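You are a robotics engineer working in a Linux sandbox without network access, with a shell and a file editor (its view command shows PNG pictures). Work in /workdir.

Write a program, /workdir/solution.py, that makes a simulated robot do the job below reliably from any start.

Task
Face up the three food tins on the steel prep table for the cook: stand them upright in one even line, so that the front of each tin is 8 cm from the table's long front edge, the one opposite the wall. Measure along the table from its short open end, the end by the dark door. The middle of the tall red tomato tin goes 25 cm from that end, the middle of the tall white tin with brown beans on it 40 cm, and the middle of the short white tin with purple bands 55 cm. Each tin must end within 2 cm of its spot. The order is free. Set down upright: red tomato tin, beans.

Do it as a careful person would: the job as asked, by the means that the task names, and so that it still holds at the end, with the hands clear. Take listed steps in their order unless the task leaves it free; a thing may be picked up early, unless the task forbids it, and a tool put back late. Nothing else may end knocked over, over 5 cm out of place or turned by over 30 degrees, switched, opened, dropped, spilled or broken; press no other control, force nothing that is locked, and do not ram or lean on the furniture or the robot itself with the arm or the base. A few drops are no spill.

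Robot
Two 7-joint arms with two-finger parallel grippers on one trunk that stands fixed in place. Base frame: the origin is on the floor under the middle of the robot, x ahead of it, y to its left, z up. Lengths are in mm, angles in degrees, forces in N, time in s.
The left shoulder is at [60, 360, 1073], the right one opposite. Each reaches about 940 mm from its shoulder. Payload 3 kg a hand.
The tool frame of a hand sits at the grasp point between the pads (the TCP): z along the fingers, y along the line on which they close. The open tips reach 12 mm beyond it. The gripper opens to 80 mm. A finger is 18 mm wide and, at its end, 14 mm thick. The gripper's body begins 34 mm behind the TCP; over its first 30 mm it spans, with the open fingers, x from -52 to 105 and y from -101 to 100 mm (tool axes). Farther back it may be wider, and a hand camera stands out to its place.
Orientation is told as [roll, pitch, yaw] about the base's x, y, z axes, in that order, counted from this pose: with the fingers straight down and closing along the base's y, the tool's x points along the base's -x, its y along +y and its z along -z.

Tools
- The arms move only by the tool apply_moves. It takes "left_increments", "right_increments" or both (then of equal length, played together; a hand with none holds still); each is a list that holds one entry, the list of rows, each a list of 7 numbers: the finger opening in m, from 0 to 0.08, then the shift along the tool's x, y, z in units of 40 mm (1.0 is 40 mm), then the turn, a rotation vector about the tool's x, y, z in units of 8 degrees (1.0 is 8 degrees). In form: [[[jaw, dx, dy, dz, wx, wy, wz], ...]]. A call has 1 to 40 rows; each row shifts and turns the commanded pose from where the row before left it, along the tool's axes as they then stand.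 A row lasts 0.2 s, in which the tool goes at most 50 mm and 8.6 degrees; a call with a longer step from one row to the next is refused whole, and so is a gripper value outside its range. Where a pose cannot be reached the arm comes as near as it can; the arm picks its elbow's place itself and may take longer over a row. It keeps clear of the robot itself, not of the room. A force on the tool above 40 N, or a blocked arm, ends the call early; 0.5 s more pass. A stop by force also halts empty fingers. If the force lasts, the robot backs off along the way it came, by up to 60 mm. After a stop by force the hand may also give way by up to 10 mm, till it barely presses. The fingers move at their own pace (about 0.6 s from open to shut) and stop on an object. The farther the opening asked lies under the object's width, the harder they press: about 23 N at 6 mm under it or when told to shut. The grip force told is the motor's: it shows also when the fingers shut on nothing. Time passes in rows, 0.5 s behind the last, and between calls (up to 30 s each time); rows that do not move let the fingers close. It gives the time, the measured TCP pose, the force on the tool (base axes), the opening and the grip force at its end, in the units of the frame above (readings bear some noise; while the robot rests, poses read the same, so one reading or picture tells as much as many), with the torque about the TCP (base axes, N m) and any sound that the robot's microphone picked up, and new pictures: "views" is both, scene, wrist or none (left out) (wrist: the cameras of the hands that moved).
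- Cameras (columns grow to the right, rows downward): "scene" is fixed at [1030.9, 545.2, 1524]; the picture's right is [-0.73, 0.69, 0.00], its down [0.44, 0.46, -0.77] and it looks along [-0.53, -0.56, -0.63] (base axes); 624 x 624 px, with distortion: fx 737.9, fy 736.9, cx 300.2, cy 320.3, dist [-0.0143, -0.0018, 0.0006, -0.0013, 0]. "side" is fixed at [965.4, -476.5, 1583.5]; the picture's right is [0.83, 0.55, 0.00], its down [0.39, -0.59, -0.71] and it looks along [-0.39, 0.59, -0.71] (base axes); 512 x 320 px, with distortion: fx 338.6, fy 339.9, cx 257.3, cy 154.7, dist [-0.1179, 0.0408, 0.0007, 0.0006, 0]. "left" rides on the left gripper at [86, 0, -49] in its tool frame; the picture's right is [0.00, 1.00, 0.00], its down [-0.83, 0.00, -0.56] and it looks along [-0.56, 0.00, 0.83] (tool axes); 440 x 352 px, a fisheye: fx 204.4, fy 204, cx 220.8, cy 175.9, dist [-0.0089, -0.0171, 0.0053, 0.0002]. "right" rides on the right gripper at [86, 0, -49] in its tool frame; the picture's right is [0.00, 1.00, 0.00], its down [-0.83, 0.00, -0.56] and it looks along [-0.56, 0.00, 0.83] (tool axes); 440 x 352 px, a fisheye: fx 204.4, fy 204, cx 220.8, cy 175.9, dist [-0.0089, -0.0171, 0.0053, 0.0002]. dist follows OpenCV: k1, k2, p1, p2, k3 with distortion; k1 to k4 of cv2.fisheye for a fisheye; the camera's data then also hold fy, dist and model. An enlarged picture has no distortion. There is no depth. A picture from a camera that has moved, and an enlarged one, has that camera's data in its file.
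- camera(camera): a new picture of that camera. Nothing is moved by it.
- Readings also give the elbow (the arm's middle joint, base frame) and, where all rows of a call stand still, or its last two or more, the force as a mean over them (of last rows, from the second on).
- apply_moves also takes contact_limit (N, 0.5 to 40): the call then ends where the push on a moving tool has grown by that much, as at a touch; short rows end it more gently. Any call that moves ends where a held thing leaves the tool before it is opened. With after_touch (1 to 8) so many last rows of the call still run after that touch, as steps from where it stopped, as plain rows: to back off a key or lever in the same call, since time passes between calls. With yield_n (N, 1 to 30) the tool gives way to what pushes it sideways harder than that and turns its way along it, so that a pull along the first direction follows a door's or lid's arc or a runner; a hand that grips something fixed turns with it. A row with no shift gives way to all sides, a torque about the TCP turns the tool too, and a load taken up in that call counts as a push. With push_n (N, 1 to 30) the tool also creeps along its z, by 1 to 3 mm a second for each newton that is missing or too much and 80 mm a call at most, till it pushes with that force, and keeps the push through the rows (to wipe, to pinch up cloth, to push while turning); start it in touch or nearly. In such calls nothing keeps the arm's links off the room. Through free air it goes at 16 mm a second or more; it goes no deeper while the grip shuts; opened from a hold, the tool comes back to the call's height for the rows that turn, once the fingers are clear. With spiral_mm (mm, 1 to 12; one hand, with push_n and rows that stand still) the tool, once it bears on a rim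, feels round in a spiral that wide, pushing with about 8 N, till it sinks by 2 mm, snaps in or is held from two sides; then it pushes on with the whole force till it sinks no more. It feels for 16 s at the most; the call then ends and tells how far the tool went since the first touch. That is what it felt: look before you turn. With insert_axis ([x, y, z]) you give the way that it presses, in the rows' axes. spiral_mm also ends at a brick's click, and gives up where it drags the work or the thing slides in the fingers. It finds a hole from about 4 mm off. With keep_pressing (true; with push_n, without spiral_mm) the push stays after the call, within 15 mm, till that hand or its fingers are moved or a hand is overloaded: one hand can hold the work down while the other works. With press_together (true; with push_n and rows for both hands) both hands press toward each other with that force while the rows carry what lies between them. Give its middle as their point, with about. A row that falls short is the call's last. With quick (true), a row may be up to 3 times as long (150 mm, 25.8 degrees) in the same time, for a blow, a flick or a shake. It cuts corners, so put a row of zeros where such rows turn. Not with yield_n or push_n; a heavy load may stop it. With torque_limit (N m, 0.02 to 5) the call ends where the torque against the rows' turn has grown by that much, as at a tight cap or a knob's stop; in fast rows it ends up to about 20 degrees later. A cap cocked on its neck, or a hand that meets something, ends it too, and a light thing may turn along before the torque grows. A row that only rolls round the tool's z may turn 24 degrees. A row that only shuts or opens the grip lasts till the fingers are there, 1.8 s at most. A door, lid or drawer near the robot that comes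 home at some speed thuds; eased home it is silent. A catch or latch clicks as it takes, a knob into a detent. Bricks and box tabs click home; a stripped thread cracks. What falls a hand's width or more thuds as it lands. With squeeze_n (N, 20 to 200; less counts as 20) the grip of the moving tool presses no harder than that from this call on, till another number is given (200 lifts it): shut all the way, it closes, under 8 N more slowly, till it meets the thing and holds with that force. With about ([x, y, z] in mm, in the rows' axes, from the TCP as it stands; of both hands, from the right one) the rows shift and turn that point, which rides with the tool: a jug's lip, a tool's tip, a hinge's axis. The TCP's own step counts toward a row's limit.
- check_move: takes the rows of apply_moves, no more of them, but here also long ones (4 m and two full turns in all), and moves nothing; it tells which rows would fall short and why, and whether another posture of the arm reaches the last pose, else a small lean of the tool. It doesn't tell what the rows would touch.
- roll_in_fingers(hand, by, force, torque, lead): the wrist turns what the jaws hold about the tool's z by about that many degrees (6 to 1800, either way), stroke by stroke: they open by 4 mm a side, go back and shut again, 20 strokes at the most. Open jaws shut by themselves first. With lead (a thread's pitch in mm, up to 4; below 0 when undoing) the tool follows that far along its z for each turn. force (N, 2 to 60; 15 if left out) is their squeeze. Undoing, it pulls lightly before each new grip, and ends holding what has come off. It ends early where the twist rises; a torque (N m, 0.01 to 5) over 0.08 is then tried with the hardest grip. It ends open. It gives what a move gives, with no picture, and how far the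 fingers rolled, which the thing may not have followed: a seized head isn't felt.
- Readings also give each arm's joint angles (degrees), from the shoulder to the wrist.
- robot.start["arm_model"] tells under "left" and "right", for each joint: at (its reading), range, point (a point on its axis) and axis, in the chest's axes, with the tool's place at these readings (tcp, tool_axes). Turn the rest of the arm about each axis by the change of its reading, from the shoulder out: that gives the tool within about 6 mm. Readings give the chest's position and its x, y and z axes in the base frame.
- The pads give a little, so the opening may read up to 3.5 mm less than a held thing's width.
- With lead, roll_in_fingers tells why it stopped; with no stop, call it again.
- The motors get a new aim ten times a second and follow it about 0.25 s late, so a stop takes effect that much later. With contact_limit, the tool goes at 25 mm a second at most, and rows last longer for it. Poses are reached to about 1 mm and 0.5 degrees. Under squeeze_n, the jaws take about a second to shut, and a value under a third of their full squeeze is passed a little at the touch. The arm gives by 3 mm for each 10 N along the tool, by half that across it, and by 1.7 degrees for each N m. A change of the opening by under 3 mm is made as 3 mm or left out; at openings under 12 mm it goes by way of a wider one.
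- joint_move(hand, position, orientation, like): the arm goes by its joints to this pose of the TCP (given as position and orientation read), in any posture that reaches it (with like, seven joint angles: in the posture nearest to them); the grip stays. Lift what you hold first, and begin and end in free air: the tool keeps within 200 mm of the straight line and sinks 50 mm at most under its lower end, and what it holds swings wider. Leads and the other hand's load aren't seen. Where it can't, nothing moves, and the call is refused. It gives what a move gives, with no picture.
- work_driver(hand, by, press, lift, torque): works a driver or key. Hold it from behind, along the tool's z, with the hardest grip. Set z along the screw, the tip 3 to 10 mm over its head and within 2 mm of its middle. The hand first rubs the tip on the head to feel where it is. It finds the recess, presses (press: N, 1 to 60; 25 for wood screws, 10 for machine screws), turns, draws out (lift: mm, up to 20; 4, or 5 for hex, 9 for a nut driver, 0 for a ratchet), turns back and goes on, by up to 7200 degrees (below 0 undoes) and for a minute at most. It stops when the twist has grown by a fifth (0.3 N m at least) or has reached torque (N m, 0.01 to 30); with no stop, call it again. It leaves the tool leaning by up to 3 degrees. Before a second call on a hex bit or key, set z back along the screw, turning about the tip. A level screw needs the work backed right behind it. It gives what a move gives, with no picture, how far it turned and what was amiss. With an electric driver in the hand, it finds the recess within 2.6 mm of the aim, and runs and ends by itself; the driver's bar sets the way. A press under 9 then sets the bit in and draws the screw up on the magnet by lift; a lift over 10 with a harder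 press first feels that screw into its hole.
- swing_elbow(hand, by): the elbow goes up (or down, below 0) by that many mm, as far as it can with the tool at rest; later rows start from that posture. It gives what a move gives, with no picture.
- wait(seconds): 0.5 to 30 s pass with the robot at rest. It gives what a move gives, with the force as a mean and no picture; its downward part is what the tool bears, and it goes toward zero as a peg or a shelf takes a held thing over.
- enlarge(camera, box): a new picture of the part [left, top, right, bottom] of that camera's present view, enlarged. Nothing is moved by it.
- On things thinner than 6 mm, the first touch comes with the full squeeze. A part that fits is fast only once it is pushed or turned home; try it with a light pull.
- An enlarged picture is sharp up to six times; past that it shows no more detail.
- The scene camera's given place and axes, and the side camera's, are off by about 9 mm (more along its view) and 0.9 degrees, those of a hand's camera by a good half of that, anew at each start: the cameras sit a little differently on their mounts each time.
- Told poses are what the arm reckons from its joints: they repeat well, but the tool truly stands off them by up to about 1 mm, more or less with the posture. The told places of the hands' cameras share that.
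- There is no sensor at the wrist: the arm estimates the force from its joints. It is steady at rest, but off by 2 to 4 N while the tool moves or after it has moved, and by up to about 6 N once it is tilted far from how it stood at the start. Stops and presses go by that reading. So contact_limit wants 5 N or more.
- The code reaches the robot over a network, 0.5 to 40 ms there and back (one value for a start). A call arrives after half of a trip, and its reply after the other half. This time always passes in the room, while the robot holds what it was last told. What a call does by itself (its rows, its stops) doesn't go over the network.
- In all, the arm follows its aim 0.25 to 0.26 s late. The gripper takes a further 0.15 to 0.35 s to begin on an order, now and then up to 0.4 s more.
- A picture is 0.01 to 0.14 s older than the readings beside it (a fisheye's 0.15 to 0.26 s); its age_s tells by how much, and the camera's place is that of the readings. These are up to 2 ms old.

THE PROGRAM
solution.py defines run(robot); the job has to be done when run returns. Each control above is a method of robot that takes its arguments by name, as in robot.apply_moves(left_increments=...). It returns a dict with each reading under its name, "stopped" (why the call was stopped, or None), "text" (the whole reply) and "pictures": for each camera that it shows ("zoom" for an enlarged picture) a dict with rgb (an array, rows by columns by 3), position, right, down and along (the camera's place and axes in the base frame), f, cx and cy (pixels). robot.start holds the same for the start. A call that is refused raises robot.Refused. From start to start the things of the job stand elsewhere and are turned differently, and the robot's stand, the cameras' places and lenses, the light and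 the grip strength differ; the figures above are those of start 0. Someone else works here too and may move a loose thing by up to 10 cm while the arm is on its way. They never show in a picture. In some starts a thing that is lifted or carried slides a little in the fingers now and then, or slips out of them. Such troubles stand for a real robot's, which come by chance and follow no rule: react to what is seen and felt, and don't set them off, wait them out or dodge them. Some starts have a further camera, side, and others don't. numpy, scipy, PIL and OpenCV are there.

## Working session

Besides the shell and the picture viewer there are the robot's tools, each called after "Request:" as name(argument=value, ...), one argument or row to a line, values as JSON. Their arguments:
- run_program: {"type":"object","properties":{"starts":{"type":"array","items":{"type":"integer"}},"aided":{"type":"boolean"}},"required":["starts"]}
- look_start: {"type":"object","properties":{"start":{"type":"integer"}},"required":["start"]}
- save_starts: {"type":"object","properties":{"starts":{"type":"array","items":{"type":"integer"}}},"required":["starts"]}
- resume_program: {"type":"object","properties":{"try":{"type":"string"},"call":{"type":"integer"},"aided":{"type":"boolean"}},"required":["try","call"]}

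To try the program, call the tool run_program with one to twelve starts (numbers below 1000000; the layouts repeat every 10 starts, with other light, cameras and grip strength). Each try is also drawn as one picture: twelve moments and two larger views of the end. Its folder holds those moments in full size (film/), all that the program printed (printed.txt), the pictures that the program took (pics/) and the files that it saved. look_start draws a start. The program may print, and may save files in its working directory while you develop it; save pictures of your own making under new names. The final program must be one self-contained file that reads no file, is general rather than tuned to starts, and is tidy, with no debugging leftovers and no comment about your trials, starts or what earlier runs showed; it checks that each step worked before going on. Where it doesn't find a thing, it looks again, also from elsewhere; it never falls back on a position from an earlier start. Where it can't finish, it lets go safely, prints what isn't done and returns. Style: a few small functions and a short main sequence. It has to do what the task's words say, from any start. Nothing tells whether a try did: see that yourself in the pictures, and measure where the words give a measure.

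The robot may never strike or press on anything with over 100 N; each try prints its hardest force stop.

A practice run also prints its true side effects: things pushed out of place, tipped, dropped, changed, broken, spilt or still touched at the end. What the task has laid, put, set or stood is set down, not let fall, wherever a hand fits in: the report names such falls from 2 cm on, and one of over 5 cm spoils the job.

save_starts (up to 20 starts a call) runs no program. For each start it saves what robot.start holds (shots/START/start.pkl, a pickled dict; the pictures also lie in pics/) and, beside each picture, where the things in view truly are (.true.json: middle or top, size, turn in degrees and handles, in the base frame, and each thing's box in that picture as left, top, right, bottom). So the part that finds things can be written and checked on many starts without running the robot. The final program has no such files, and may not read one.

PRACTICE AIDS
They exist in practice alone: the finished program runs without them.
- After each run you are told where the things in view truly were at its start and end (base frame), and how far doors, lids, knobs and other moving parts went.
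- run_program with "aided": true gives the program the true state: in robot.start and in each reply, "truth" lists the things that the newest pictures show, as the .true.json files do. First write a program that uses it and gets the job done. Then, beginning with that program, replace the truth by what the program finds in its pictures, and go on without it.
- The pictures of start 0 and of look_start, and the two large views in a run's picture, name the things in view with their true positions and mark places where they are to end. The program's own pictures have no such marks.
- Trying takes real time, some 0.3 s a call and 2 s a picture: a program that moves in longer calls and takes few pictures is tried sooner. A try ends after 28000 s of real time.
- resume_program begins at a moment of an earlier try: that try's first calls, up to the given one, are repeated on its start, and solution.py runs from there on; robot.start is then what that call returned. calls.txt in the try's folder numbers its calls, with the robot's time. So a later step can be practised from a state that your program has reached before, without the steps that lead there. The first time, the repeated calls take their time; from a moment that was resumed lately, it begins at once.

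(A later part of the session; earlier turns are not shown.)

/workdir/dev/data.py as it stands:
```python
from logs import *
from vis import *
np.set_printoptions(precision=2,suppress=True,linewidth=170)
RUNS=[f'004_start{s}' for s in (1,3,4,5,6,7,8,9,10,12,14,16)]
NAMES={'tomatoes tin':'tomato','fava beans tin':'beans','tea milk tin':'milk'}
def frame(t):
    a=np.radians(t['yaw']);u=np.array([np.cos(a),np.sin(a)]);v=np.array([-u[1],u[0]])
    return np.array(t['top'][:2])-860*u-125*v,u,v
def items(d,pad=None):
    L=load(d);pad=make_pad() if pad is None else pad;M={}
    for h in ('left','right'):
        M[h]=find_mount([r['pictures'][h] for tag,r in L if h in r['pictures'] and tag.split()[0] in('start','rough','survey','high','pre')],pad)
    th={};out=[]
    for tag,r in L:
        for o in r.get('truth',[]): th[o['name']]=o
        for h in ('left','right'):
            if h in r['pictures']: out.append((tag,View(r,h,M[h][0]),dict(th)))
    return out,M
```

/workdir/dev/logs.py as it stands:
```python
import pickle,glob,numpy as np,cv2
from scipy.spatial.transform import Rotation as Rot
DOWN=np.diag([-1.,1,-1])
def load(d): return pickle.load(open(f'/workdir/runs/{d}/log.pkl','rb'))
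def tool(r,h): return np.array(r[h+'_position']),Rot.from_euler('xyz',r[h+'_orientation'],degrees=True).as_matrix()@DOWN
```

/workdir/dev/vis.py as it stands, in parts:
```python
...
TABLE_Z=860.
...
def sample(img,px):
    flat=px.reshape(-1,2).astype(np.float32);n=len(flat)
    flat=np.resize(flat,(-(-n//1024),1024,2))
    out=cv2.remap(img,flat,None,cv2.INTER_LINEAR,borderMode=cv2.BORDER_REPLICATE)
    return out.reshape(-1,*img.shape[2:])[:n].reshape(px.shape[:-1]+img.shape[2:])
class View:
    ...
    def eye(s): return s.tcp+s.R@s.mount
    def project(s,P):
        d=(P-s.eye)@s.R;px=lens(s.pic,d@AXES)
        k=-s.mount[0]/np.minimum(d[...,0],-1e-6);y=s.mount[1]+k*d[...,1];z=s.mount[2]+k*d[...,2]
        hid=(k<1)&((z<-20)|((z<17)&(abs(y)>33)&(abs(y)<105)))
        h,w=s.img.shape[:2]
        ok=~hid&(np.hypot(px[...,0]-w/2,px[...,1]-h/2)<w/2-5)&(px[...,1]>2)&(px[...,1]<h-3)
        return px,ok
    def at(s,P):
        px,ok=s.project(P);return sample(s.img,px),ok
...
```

View /workdir/dev/m_1.png

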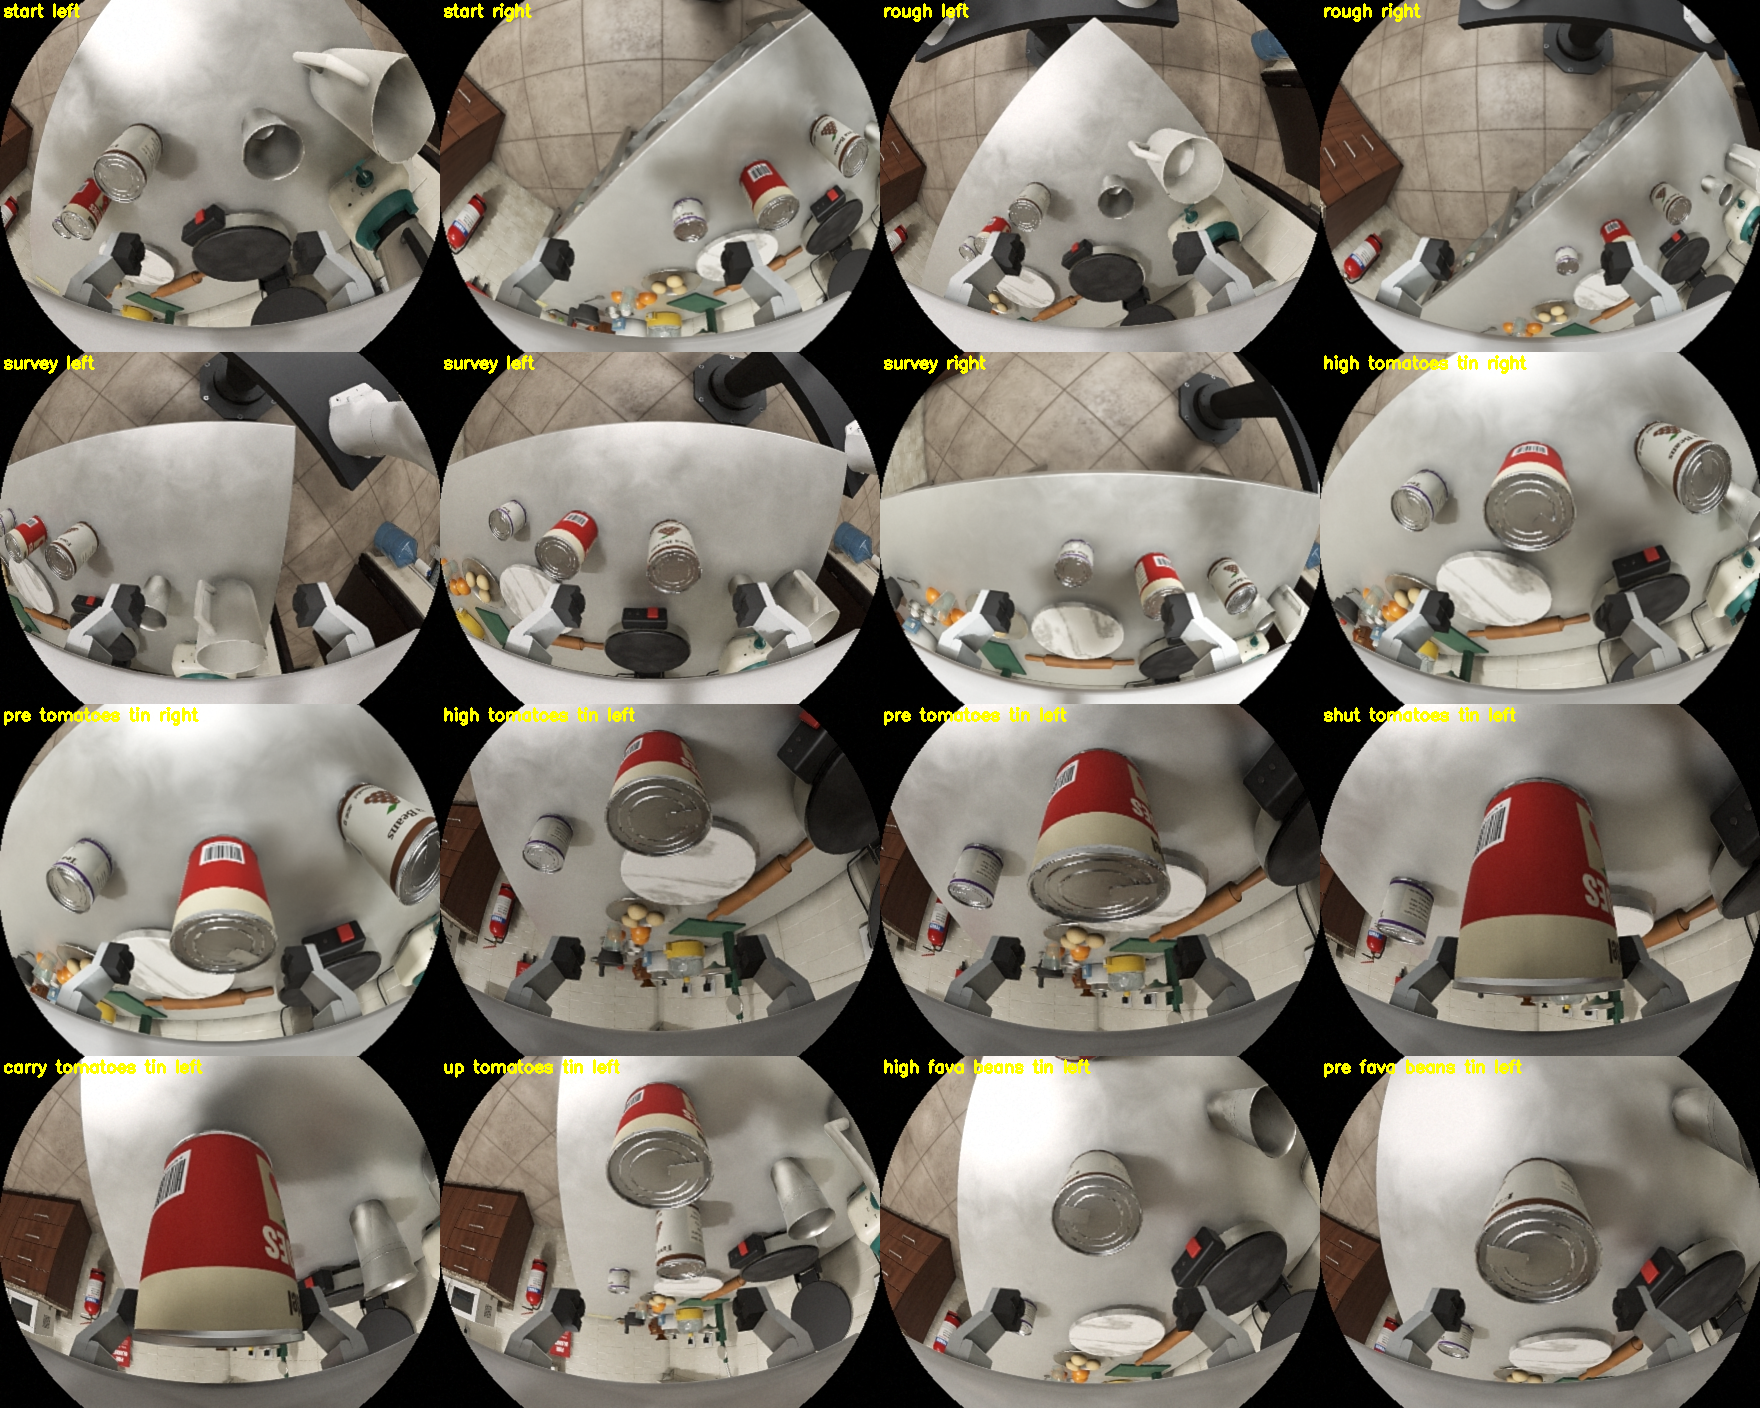

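View /workdir/dev/m_5.png

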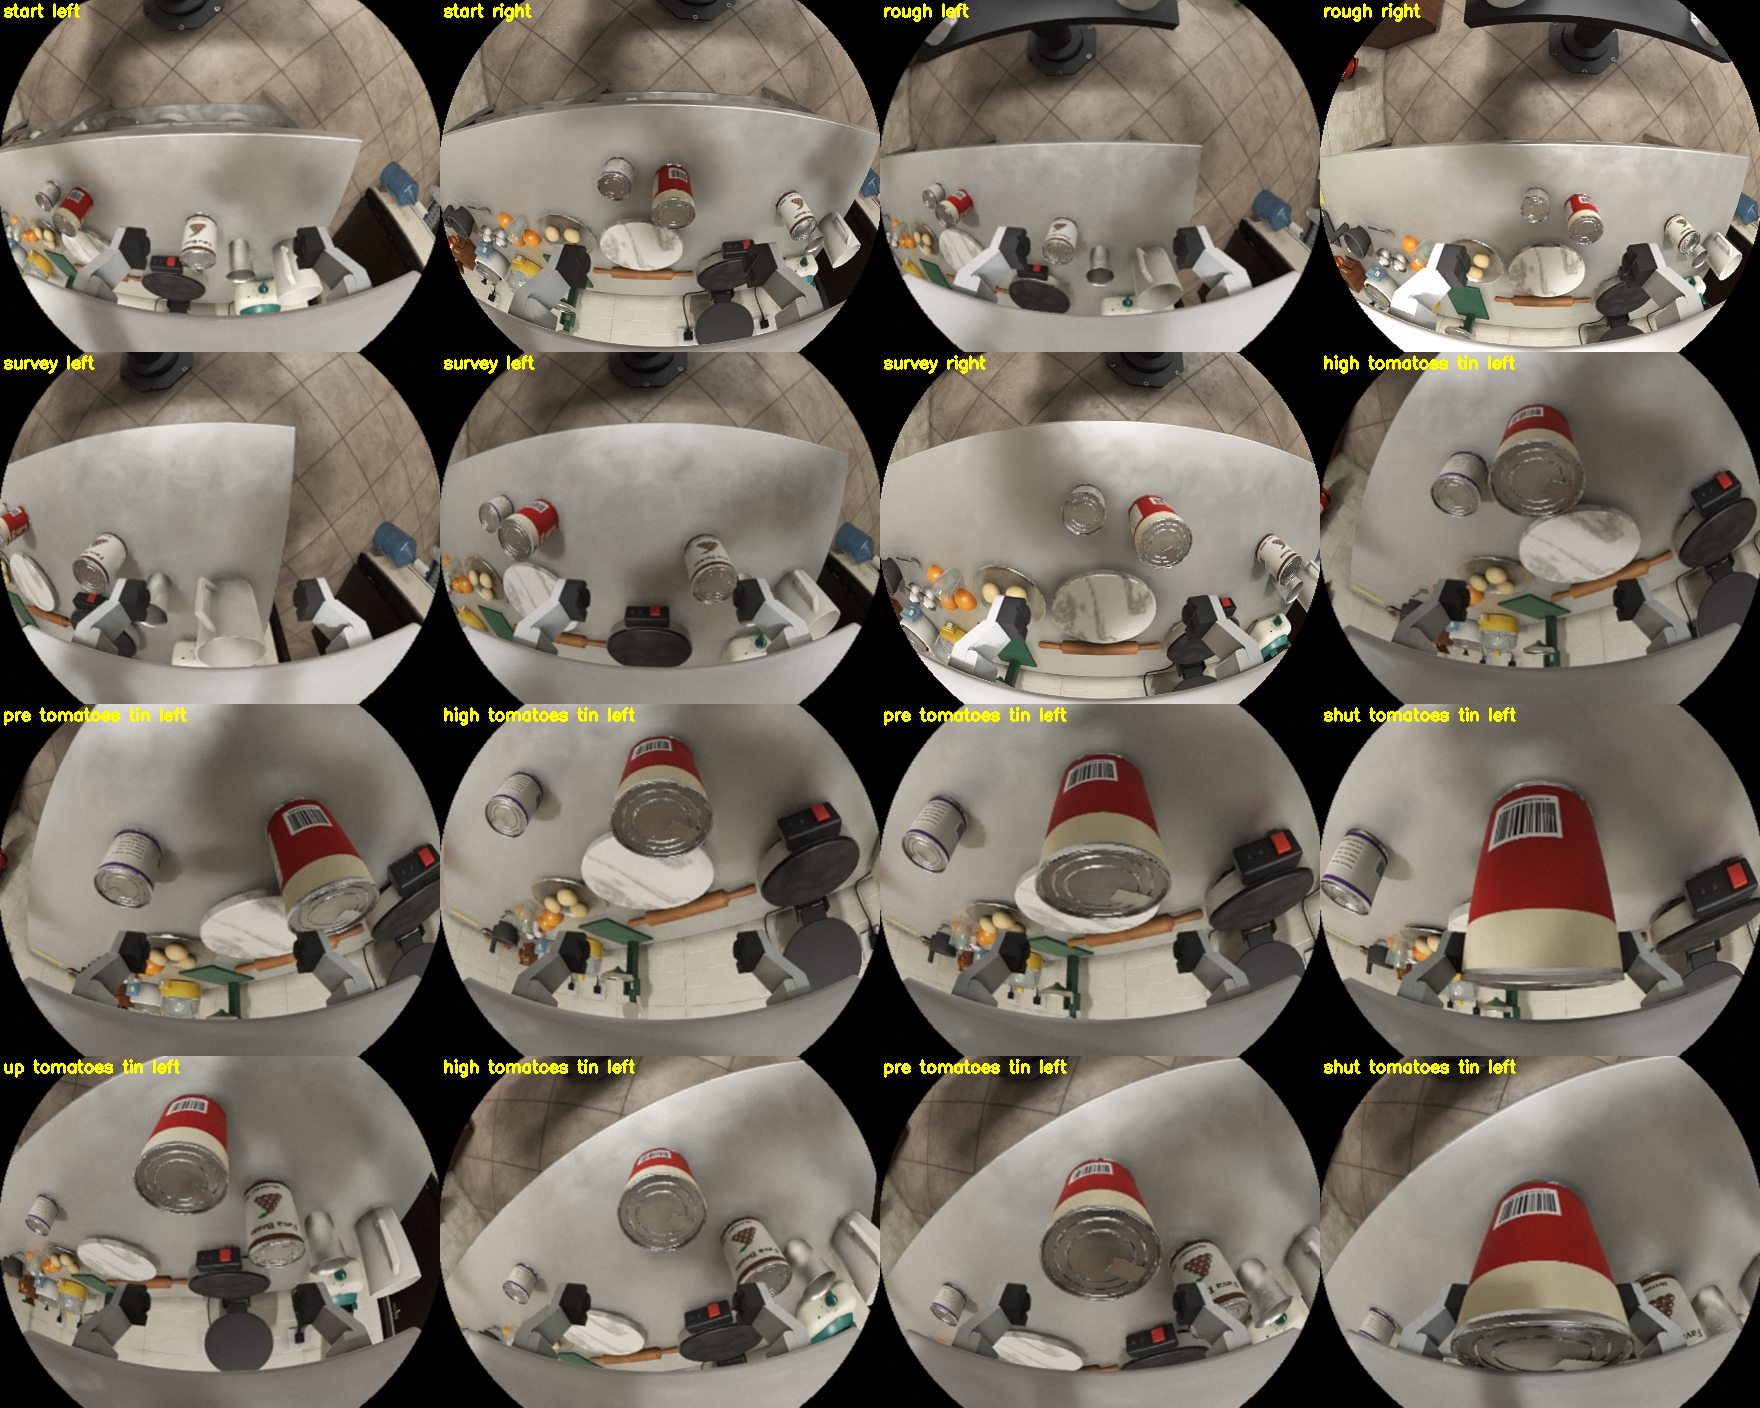

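```bash
cd /workdir/dev; cat > det.py <<'E'
import numpy as np, cv2
from collections import namedtuple
from vis import *
Tin=namedtuple('Tin','name radius height along bands colour')
TINS=[Tin('tomatoes tin',37,108,250,[(4,84)],(152,36,31)),
      Tin('fava beans tin',37,108,400,[(4,13),(95.5,103.5)],(63,39,26)),
      Tin('tea milk tin',31,62,550,[(5,10),(53.5,57.5)],(64,37,80))]
def field(img,sig,eps):
    g=cv2.GaussianBlur(img,(0,0),.7)
    gx,gy=cv2.Sobel(g,-1,1,0,scale=1/8),cv2.Sobel(g,-1,0,1,scale=1/8)
    T=np.stack([(gx*gx-gy*gy).mean(2),(2*gx*gy).mean(2),(gx*gx+gy*gy).mean(2)],-1)
    if sig: T=cv2.GaussianBlur(T,(0,0),sig)
    return np.ascontiguousarray(T[...,:2]/(T[...,2:]+eps*eps))
def surface(eye,c,radius,angle,height):
    """points on tins at c; angle in -1..1 spans the side that faces the eye"""
    to=eye[:2]-c
    a=np.arctan2(to[:,1],to[:,0])[:,None,None]+angle
    P=np.stack(np.broadcast_arrays(c[:,0,None,None]+radius*np.cos(a),c[:,1,None,None]+radius*np.sin(a),TABLE_Z+height),-1)
    return P
K=12
def curves(v,tin,c,RING=((1,0),(.77,-2),(.55,-2))):
    r,H=tin.radius,tin.height
    t=np.linspace(-1,1,K)[None,None]
    D=np.linalg.norm(v.eye[:2]-c,axis=1)[:,None,None]
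    half=np.arccos(np.minimum(r/D,1))
    lid=np.concatenate([surface(v.eye,c,r*k,t*1.44+np.array([0,np.pi])[:,None],H+dz) for k,dz in RING],1)
    hs=np.array(sorted({e for b in tin.bands for e in b}),float)[:,None]
    side=surface(v.eye,c,r-.7,.85*t*half,hs)
    sil=surface(v.eye,c,r-.7,half*np.array([-1,1])[:,None],H*(.5+.4*t))
    return lid,side,sil,(D[:,0,0]>r+12)
def along(v,F,P):
    px,ok=v.project(P);d=np.gradient(px,axis=-2);f=sample(F,px)
    return ((d[...,1]**2-d[...,0]**2)*f[...,0]-2*d[...,0]*d[...,1]*f[...,1])/((d*d).sum(-1)+1e-9)*ok,ok
def parts(v,F,tin,c):
    lid,side,sil,seen=curves(v,tin,c)
    a,oka=along(v,F,lid);b,okb=along(v,F,side);s,oks=along(v,F,sil)
    return np.stack([a[:,:2].mean((1,2)),a[:,2:].mean((1,2)),b.mean((1,2))*seen,s.mean((1,2))*seen,oka.mean((1,2)),okb.mean((1,2))*seen],1)
def colour(v,tin,c):
    r,H=tin.radius,tin.height
    t=np.linspace(-.7,.7,K)[None,None]
    D=np.linalg.norm(v.eye[:2]-c,axis=1)[:,None,None];half=np.arccos(np.minimum(r/D,1))
    lo,hi=tin.bands[-1];w=min((hi-lo)/2,8)
    band,ok=v.at(surface(v.eye,c,r-.7,t*half,np.array([[hi-w]])))
    ref,ok2=v.at(surface(v.eye,c,r-.7,t*half,np.array([[lo-8 if lo>20 else hi+8]])))
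    return np.median((band-ref)[:,0],1),(ok&ok2).mean((1,2))
E
cat > t2.py <<'E'
import pickle,cv2,time
from data import *
from det import *
C=pickle.load(open('cache.pkl','rb'))
rows=[]
for run,(it,M) in C.items():
  for tag,v,th in it:
    if tag.split()[0] not in('survey','high','pre','up','rough'): continue
    F=field(v.img,1.0,.02)
    for tin in TINS:
        if tin.name not in th: continue
        c=np.array([th[tin.name]['centre'][:2]],float)
        g=c+np.mgrid[-6:6.1:1,-6:6.1:1].reshape(2,-1).T
        p=parts(v,F,tin,g);s=p[:,:4].mean(1);k=s.argmax()
        col,ok=colour(v,tin,g[k:k+1])
        rows.append((run,tag,tin.name,np.linalg.norm(c[0]-v.eye[:2]),*(g[k]-c[0]),*p[k],*col[0],ok[0]))
pickle.dump(rows,open('rows.pkl','wb'))
for n in TINS:
  for tg in('rough','survey','high '+n.name,'pre '+n.name,'up '+n.name):
    A=np.array([r[3:] for r in rows if r[2]==n.name and r[1]==tg and r[3]<260 and r[10]>.8])
    print(n.name,tg,len(A));print('  med',np.median(A,0));print('  min',A.min(0));print('  max',A.max(0))
E
time python t2.py
```

```text
tomatoes tin rough 1
  med [255.25  -2.     6.     0.63   0.18   0.76   0.39   1.     1.    -0.3   -1.06  -1.06   1.  ]
  min [255.25  -2.     6.     0.63   0.18   0.76   0.39   1.     1.    -0.3   -1.06  -1.06   1.  ]
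  max [255.25  -2.     6.     0.63   0.18   0.76   0.39   1.     1.    -0.3   -1.06  -1.06   1.  ]
tomatoes tin survey 17
  med [190.09   0.    -2.     0.7    0.28   0.86   0.7    1.     1.    -0.2   -0.77  -0.76   1.  ]
  min [147.23  -6.    -6.     0.47   0.14   0.77   0.46   0.83   1.    -0.34  -1.43  -1.43   1.  ]
  max [249.75   3.     3.     0.81   0.45   0.93   0.77   1.     1.     0.11   0.15   0.23   1.  ]
tomatoes tin high tomatoes tin 18
  med [86.76  1.    0.    0.81  0.47  0.88  0.68  1.    1.   -0.25 -0.93 -0.96  1.  ]
  min [80.95 -2.   -2.    0.73  0.39  0.73  0.56  1.    1.   -0.38 -1.24 -1.19  1.  ]
  max [96.98  4.    2.    0.89  0.55  0.94  0.79  1.    1.    0.24  0.16  0.25  1.  ]
tomatoes tin pre tomatoes tin 18
  med [86.49  1.    0.5   0.77  0.47  0.89  0.74  1.    1.   -0.22 -1.12 -1.11  1.  ]
  min [41.56 -2.   -3.   -0.07 -0.05  0.    0.    0.85  0.   -0.36 -1.37 -1.34  1.  ]
  max [142.82   6.     5.     0.86   0.56   0.96   0.85   1.     1.     0.54   0.53   0.49   1.  ]
tomatoes tin up tomatoes tin 13
  med [88.21  0.    0.    0.81  0.4   0.86  0.68  1.    1.   -0.28 -0.85 -0.85  1.  ]
  min [80.07  0.   -2.    0.72  0.32  0.74  0.56  1.    1.   -0.39 -1.45 -1.42  1.  ]
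  max [109.14   1.     2.     0.86   0.47   0.95   0.85   1.     1.     0.35   0.14   0.24   1.  ]
fava beans tin rough 5
  med [200.18  -2.    -2.     0.62   0.18   0.69   0.52   1.     1.    -0.04  -0.05  -0.04   1.  ]
  min [100.4   -5.    -4.     0.59   0.17   0.66   0.31   1.     1.    -0.12  -0.14  -0.16   1.  ]
  max [218.75   4.     2.     0.74   0.38   0.77   0.61   1.     1.     0.02   0.03   0.03   1.  ]
fava beans tin survey 12
  med [207.26  -2.    -3.     0.66   0.21   0.83   0.65   1.     1.    -0.12  -0.15  -0.15   1.  ]
  min [168.71  -6.    -6.     0.53   0.1    0.77   0.45   0.88   1.    -0.62  -0.83  -0.97   1.  ]
  max [218.53   4.     3.     0.72   0.5    0.89   0.79   1.     1.     0.07   0.07   0.07   1.  ]
fava beans tin high fava beans tin 13
  med [85.88  3.   -1.    0.81  0.39  0.87  0.63  1.    1.   -0.37 -0.45 -0.47  1.  ]
  min [81.62  0.   -5.    0.75  0.32  0.81  0.56  1.    1.   -0.79 -1.04 -1.19  1.  ]
  max [94.3   6.    2.    0.86  0.6   0.91  0.79  1.    1.    0.25  0.29  0.34  1.  ]
fava beans tin pre fava beans tin 13
  med [86.5   0.    0.    0.83  0.48  0.92  0.72  1.    1.   -0.75 -1.08 -1.24  1.  ]
  min [80.17 -1.   -3.    0.64  0.36  0.84  0.56  0.94  1.   -0.81 -1.19 -1.41  1.  ]
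  max [133.59   2.     1.     0.89   0.59   0.95   0.83   1.     1.    -0.4   -0.51  -0.57   1.  ]
fava beans tin up fava beans tin 12
  med [85.91  1.   -0.5   0.82  0.45  0.87  0.59  1.    1.   -0.34 -0.43 -0.46  1.  ]
  min [81.   -1.   -2.    0.74  0.23  0.8   0.48  1.    1.   -0.87 -1.17 -1.37  1.  ]
  max [98.9   2.    0.    0.89  0.49  0.93  0.78  1.    1.    0.18  0.2   0.24  1.  ]
tea milk tin rough 2
  med [220.92  -3.     1.5    0.34   0.03   0.57   0.44   1.     1.    -0.05  -0.06  -0.05   1.  ]
  min [217.03  -6.    -1.     0.31  -0.01   0.57   0.43   1.     1.    -0.14  -0.15  -0.15   1.  ]
  max [224.8    0.     4.     0.37   0.06   0.57   0.46   1.     1.     0.03   0.04   0.06   1.  ]
tea milk tin survey 14
  med [133.34   2.5    0.     0.62   0.14   0.71   0.4    1.     1.    -0.06  -0.06  -0.07   1.  ]
  min [72.33 -6.   -6.    0.54  0.01  0.64  0.24  1.    1.   -0.21 -0.23 -0.23  1.  ]
  max [236.79   6.     5.     0.74   0.36   0.79   0.72   1.     1.     0.2    0.21   0.22   1.  ]
tea milk tin high tea milk tin 12
  med [86.66  3.5  -1.    0.72  0.39  0.85  0.55  1.    1.   -0.05 -0.04 -0.07  1.  ]
  min [79.85 -4.   -4.    0.43  0.28  0.53  0.4   1.    1.   -0.3  -0.36 -0.24  1.  ]
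  max [100.27   6.     4.     0.8    0.49   0.9    0.72   1.     1.     0.08   0.09   0.09   1.  ]
tea milk tin pre tea milk tin 12
  med [86.77  1.    0.    0.77  0.48  0.89  0.71  1.    1.   -0.55 -0.7  -0.37  1.  ]
  min [77.46 -1.   -2.    0.7   0.37  0.77  0.6   1.    1.   -0.81 -1.21 -0.53  1.  ]
  max [100.2    3.     3.     0.82   0.53   0.92   0.83   1.     1.    -0.2   -0.27  -0.13   1.  ]
tea milk tin up tea milk tin 12
  med [87.96  2.    0.5   0.77  0.4   0.84  0.54  1.    1.   -0.04 -0.02 -0.04  1.  ]
  min [77.26 -2.   -3.    0.57  0.27  0.76  0.35  1.    1.   -0.23 -0.24 -0.3   1.  ]
  max [101.5    4.     4.     0.8    0.51   0.89   0.62   1.     1.     0.03   0.06   0.03   1.  ]
real	0m5.610s
user	0m5.022s
sys	0m0.765s
```

```bash
cd /workdir/dev; cat >> det.py <<'E'
from scipy.ndimage import maximum_filter
def chroma(x): return x-x.mean(-1,keepdims=True)
def label(v,tin,c):
    r,H=tin.radius,tin.height
    t=np.linspace(-.75,.75,K)[None,None]
    D=np.linalg.norm(v.eye[:2]-c,axis=1)[:,None,None];half=np.arccos(np.minimum(r/D,1))
    hs=np.arange(2,H+6,2.)[:,None]
    side,ok=v.at(surface(v.eye,c,r-.7,t*half,hs))
    lid,_=v.at(surface(v.eye,c,r*np.array([[.2],[.4],[.65]]),t*4,H))
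    grey=np.median(chroma(lid),(1,2))
    return hs[:,0],side,grey,ok
def candidates(v,F,tin,centre,reach,step=3.5,n=6):
    g=centre+np.moveaxis(np.mgrid[-reach:reach:step,-reach:reach:step],0,-1)
    s=np.concatenate([parts(v,F,tin,r)[:,:4].mean(1) for r in np.array_split(g.reshape(-1,2),20)]).reshape(g.shape[:2])
    pk=s==maximum_filter(s,7);c=g[pk][np.argsort(-s[pk])[:n]]
    for st in (1.2,.4):
        gg=c[:,None]+st*np.mgrid[-3:4,-3:4].reshape(2,-1).T
        sc=parts(v,F,tin,gg.reshape(-1,2))[:,:4].mean(1).reshape(len(c),-1)
        c=gg[np.arange(len(c)),sc.argmax(1)]
    return c
E
cat > t3.py <<'E'
import pickle,cv2,time
from data import *
from det import *
from multiprocessing import Pool
C=pickle.load(open('cache.pkl','rb'))
def one(run):
  rows=[];it,M=C[run]
  for i,(tag,v,th) in enumerate(it):
    if tag.split()[0] not in('survey','high','pre','up'): continue
    F=field(v.img,1.0,.02)
    for tin in TINS:
        c=candidates(v,F,tin,v.tcp[:2],300 if tag=='survey' else 180)
        p=parts(v,F,tin,c);hs,side,grey,ok=label(v,tin,c)
        for k in range(len(c)):
            near=min(((np.linalg.norm(np.array(o['centre'][:2])-c[k]),n) for n,o in th.items() if 'centre' in o))
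            rows.append(dict(run=run,i=i,tag=tag,tin=tin.name,c=c[k],p=p[k],side=side[k],grey=grey[k],ok=ok[k],hs=hs,near=near,D=np.linalg.norm(c[k]-v.eye[:2])))
  return rows
if __name__=='__main__':
    cv2.setNumThreads(1)
    with Pool(2) as P: rows=sum(P.map(one,list(C)),[])
    pickle.dump(rows,open('rows.pkl','wb'))
E
time OMP_NUM_THREADS=1 python t3.py
```

```text
real	1m5.151s
user	2m1.243s
sys	0m5.944s
```

```bash
cd /workdir/dev; cat > t4.py <<'E'
import pickle,numpy as np
from det import *
np.set_printoptions(precision=2,suppress=True,linewidth=190)
import matplotlib;matplotlib.use('Agg');import matplotlib.pyplot as plt
rows=pickle.load(open('rows.pkl','rb'))
fig,ax=plt.subplots(1,3,figsize=(18,6.5))
def col(r,tin):
    hue=chroma(np.log(np.array(tin.colour)+12.));n=np.linalg.norm(hue);hue/=n
    c=chroma(r['side'])-r['grey'];a=c@hue;off=np.linalg.norm(c-a[...,None]*hue,axis=-1)
    e=np.median((a-off)*r['ok'],1)/n
    hs=r['hs'];lo,hi=tin.bands[-1]
    band=(hs>lo-6)&(hs<hi+4)
    red=np.median(e[(hs>20)&(hs<tin.height-22)])
    return e[band].max(),red
for a,tin in zip(ax,TINS):
    R=[r for r in rows if r['tin']==tin.name and r['p'][4]>.7]
    for r in R:
        e,m=col(r,tin);true=r['near'][1]==tin.name and r['near'][0]<12
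        r['e']=m if tin is TINS[0] else e-max(m,0);r['true']=true
    for sel,c in ((lambda r:not r['true'] and r['near'][0]>40,'k'),(lambda r:not r['true'] and r['near'][0]<=40 and r['near'][1]==tin.name,'y'),(lambda r:not r['true'] and r['near'][0]<=40 and r['near'][1]!=tin.name,'r'),(lambda r:r['true'] and r['D']<240,'g'),(lambda r:r['true'] and r['D']>=240,'c')):
        Q=[r for r in R if sel(r)];a.plot([r['p'][:4].mean() for r in Q],[r['e'] for r in Q],c+'.')
    a.set_title(tin.name);a.set_ylim(-.4,1.3);a.grid()
plt.tight_layout();plt.savefig('m.png')
E
python t4.py
```

```text
Traceback (most recent call last):
  File "/workdir/dev/t4.py", line 4, in <module>
    import matplotlib;matplotlib.use('Agg');import matplotlib.pyplot as plt
    ^^^^^^^^^^^^^^^^^
ModuleNotFoundError: No module named 'matplotlib'
```

View /workdir/dev/m.png

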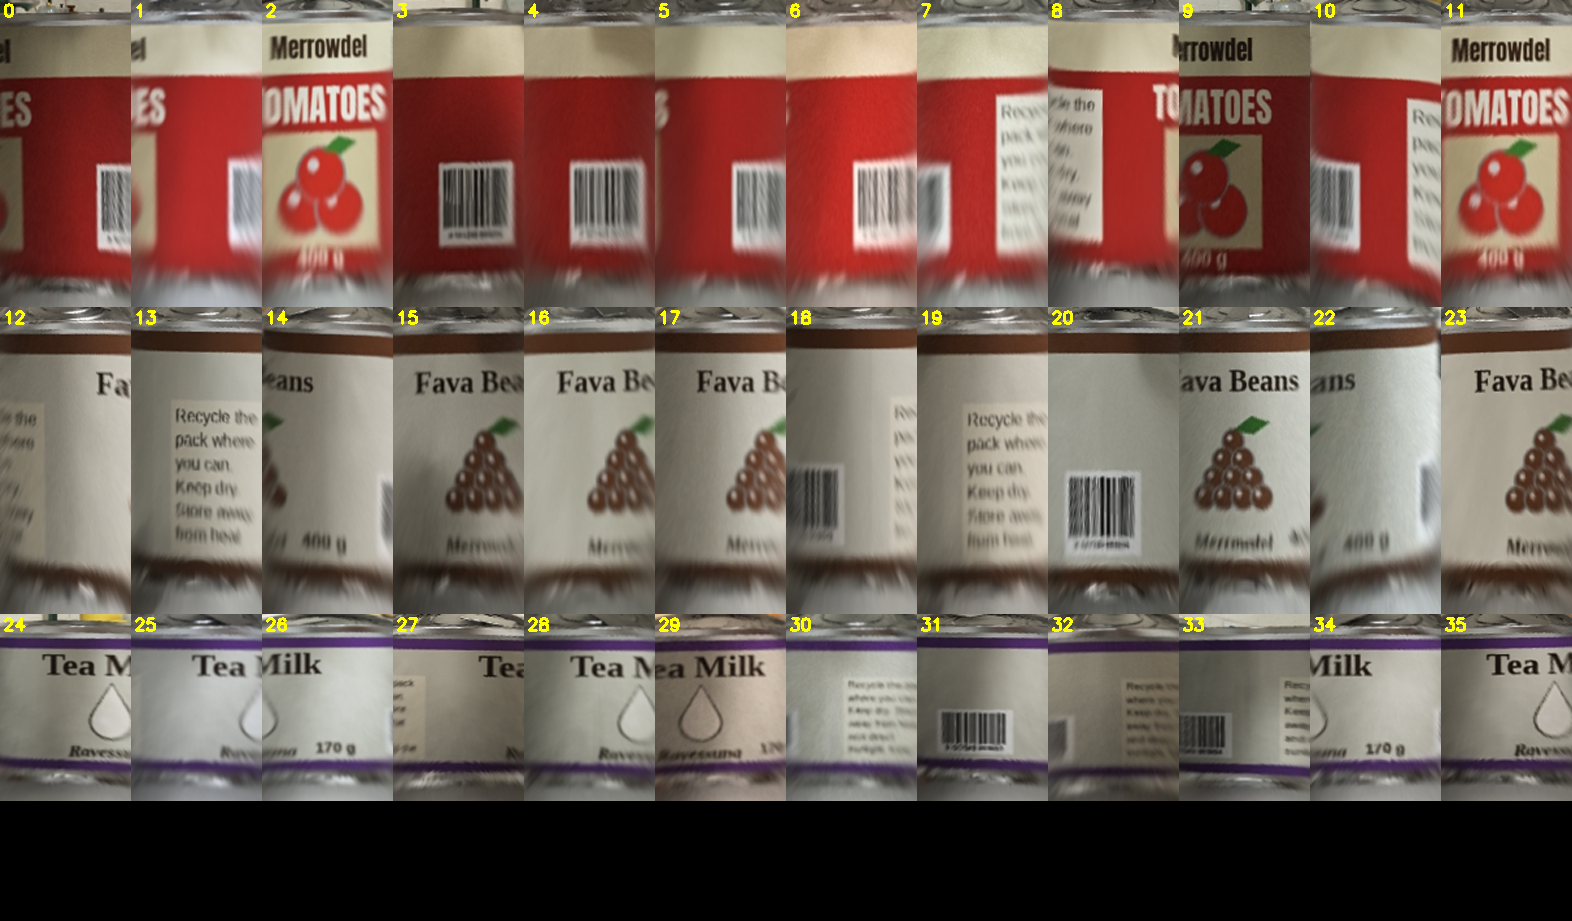

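```bash
cd /workdir/dev; cat > plot.py <<'E'
import cv2,numpy as np
COL=dict(k=(0,0,0),y=(0,190,220),r=(0,0,255),g=(0,160,0),c=(255,160,0),m=(255,0,255))
def scatter(sets,xl,yl,title,W=520,H=520):
    im=np.full((H,W,3),255,np.uint8);f=lambda x,y:(int((x-xl[0])/(xl[1]-xl[0])*W),int(H-(np.clip(y,*yl)-yl[0])/(yl[1]-yl[0])*H))
    for x in np.arange(np.ceil(xl[0]*10),xl[1]*10)/10: cv2.line(im,f(x,yl[0]),f(x,yl[1]),(220,220,220));cv2.putText(im,f'{x:.1f}',(f(x,0)[0],H-4),0,.35,(0,0,0))
    for y in np.arange(np.ceil(yl[0]*10),yl[1]*10)/10: cv2.line(im,f(xl[0],y),f(xl[1],y),(220,220,220));cv2.putText(im,f'{y:.1f}',(0,f(0,y)[1]),0,.35,(0,0,0))
    for X,Y,c in sets:
        for x,y in zip(X,Y): cv2.circle(im,f(x,y),2,COL[c],-1)
    cv2.putText(im,title,(60,20),0,.6,(0,0,0));return im
E
python - <<'E'
s=open('t4.py').read()
s=s.replace("import matplotlib;matplotlib.use('Agg');import matplotlib.pyplot as plt","from plot import *")
s=s.replace("fig,ax=plt.subplots(1,3,figsize=(18,6.5))","ims=[]")
s=s.replace("for a,tin in zip(ax,TINS):","for tin in TINS:\n    S=[]")
s=s.replace("a.plot([r['p'][:4].mean() for r in Q],[r['e'] for r in Q],c+'.')","S.append(([r['p'][:4].mean() for r in Q],[r['e'] for r in Q],c))")
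s=s.replace("a.set_title(tin.name);a.set_ylim(-.4,1.3);a.grid()","ims.append(scatter(S,(0,.9),(-.4,1.3),tin.name))")
s=s.replace("plt.tight_layout();plt.savefig('m.png')","cv2.imwrite('m.png',np.hstack(ims))")
open('t4.py','w').write(s)
E
python t4.py
```

```text
(no output)
```

View /workdir/dev/m.png

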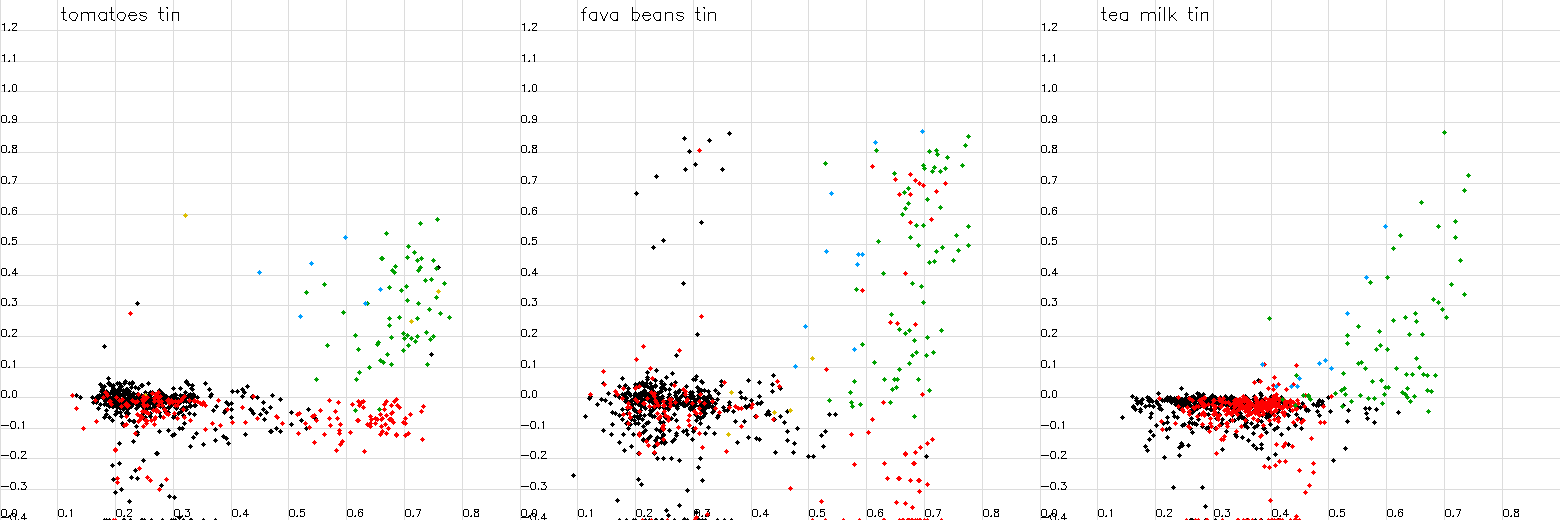

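```bash
cd /workdir/dev; cat > t4.py <<'E'
import pickle,numpy as np
from det import *
from plot import *
np.set_printoptions(precision=2,suppress=True,linewidth=190)
rows=pickle.load(open('rows.pkl','rb'))
C=pickle.load(open('cache.pkl','rb'))
ims=[];ims2=[]
def col(r,tin):
    hue=chroma(np.log(np.array(tin.colour)+12.));hue/=hue@hue
    hs=r['hs'];p=(r['side']@hue).mean(1);use=hs<=tin.height
    band=np.any([(hs>lo-5)&(hs<hi+5) for lo,hi in tin.bands],0)
    return (p[band&use]-np.median(p[~band&use])).sum()*2/sum(hi-lo for lo,hi in tin.bands)
for tin in TINS:
    S=[];S2=[]
    R=[r for r in rows if r['tin']==tin.name and r['p'][4]>.7]
    for r in R:
        r['e']=col(r,tin);r['true']=r['near'][1]==tin.name and r['near'][0]<12
        r['steep']=np.arctan2(r['D']-tin.radius,C[r['run']][0][r['i']][1].eye[2]-860-tin.height)
    for sel,c in ((lambda r:not r['true'] and r['near'][0]>40,'k'),(lambda r:not r['true'] and r['near'][0]<=40 and r['near'][1]==tin.name,'y'),(lambda r:not r['true'] and r['near'][0]<=40 and r['near'][1]!=tin.name,'r'),(lambda r:r['true'] and r['D']<240,'g'),(lambda r:r['true'] and r['D']>=240,'c')):
        Q=[r for r in R if sel(r)];S.append(([r['p'][:4].mean() for r in Q],[r['e'] for r in Q],c))
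        Q=[r for r in Q if r['p'][:4].mean()>.45];S2.append(([r['steep'] for r in Q],[r['e'] for r in Q],c))
    ims.append(scatter(S,(0,.9),(-.4,1.3),tin.name));ims2.append(scatter(S2,(0,1.2),(-.4,1.3),'vs steep'))
    for r in R:
        if not r['true'] and r['p'][:4].mean()>.45 and r['e']>.15: print(tin.name,r['run'],r['i'],r['tag'],r['p'],round(r['e'],2),round(r['near'][0]),r['near'][1])
cv2.imwrite('m.png',np.vstack([np.hstack(ims),np.hstack(ims2)]))
E
python t4.py
```

```text
tomatoes tin 004_start1 8 pre tomatoes tin [0.82 0.36 0.95 0.91 0.99 1.  ] 0.54 26 tomatoes tin
tomatoes tin 004_start3 8 pre tomatoes tin [0.87 0.62 0.75 0.61 1.   1.  ] 0.32 15 tomatoes tin
tomatoes tin 004_start4 8 pre tomatoes tin [0.73 0.58 0.87 0.81 1.   1.  ] 0.29 44 tomatoes tin
tomatoes tin 004_start16 8 pre tomatoes tin [0.77 0.57 0.96 0.74 1.   1.  ] 0.53 44 tomatoes tin
fava beans tin 004_start3 6 survey [0.35 0.18 0.65 0.65 1.   1.  ] 0.22 203 tomatoes tin
tea milk tin 004_start5 17 up tomatoes tin [0.34 0.08 0.65 0.82 1.   1.  ] 0.2 14 tomatoes tin
tea milk tin 004_start6 16 up fava beans tin [0.17 0.02 0.71 0.91 1.   1.  ] 0.17 10 tomatoes tin
tea milk tin 004_start16 6 survey [0.12 0.13 0.72 0.85 1.   1.  ] 0.16 13 tomatoes tin
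tea milk tin 004_start16 14 high fava beans tin [0.23 0.02 0.66 0.98 0.85 1.  ] 0.17 12 tomatoes tin
```

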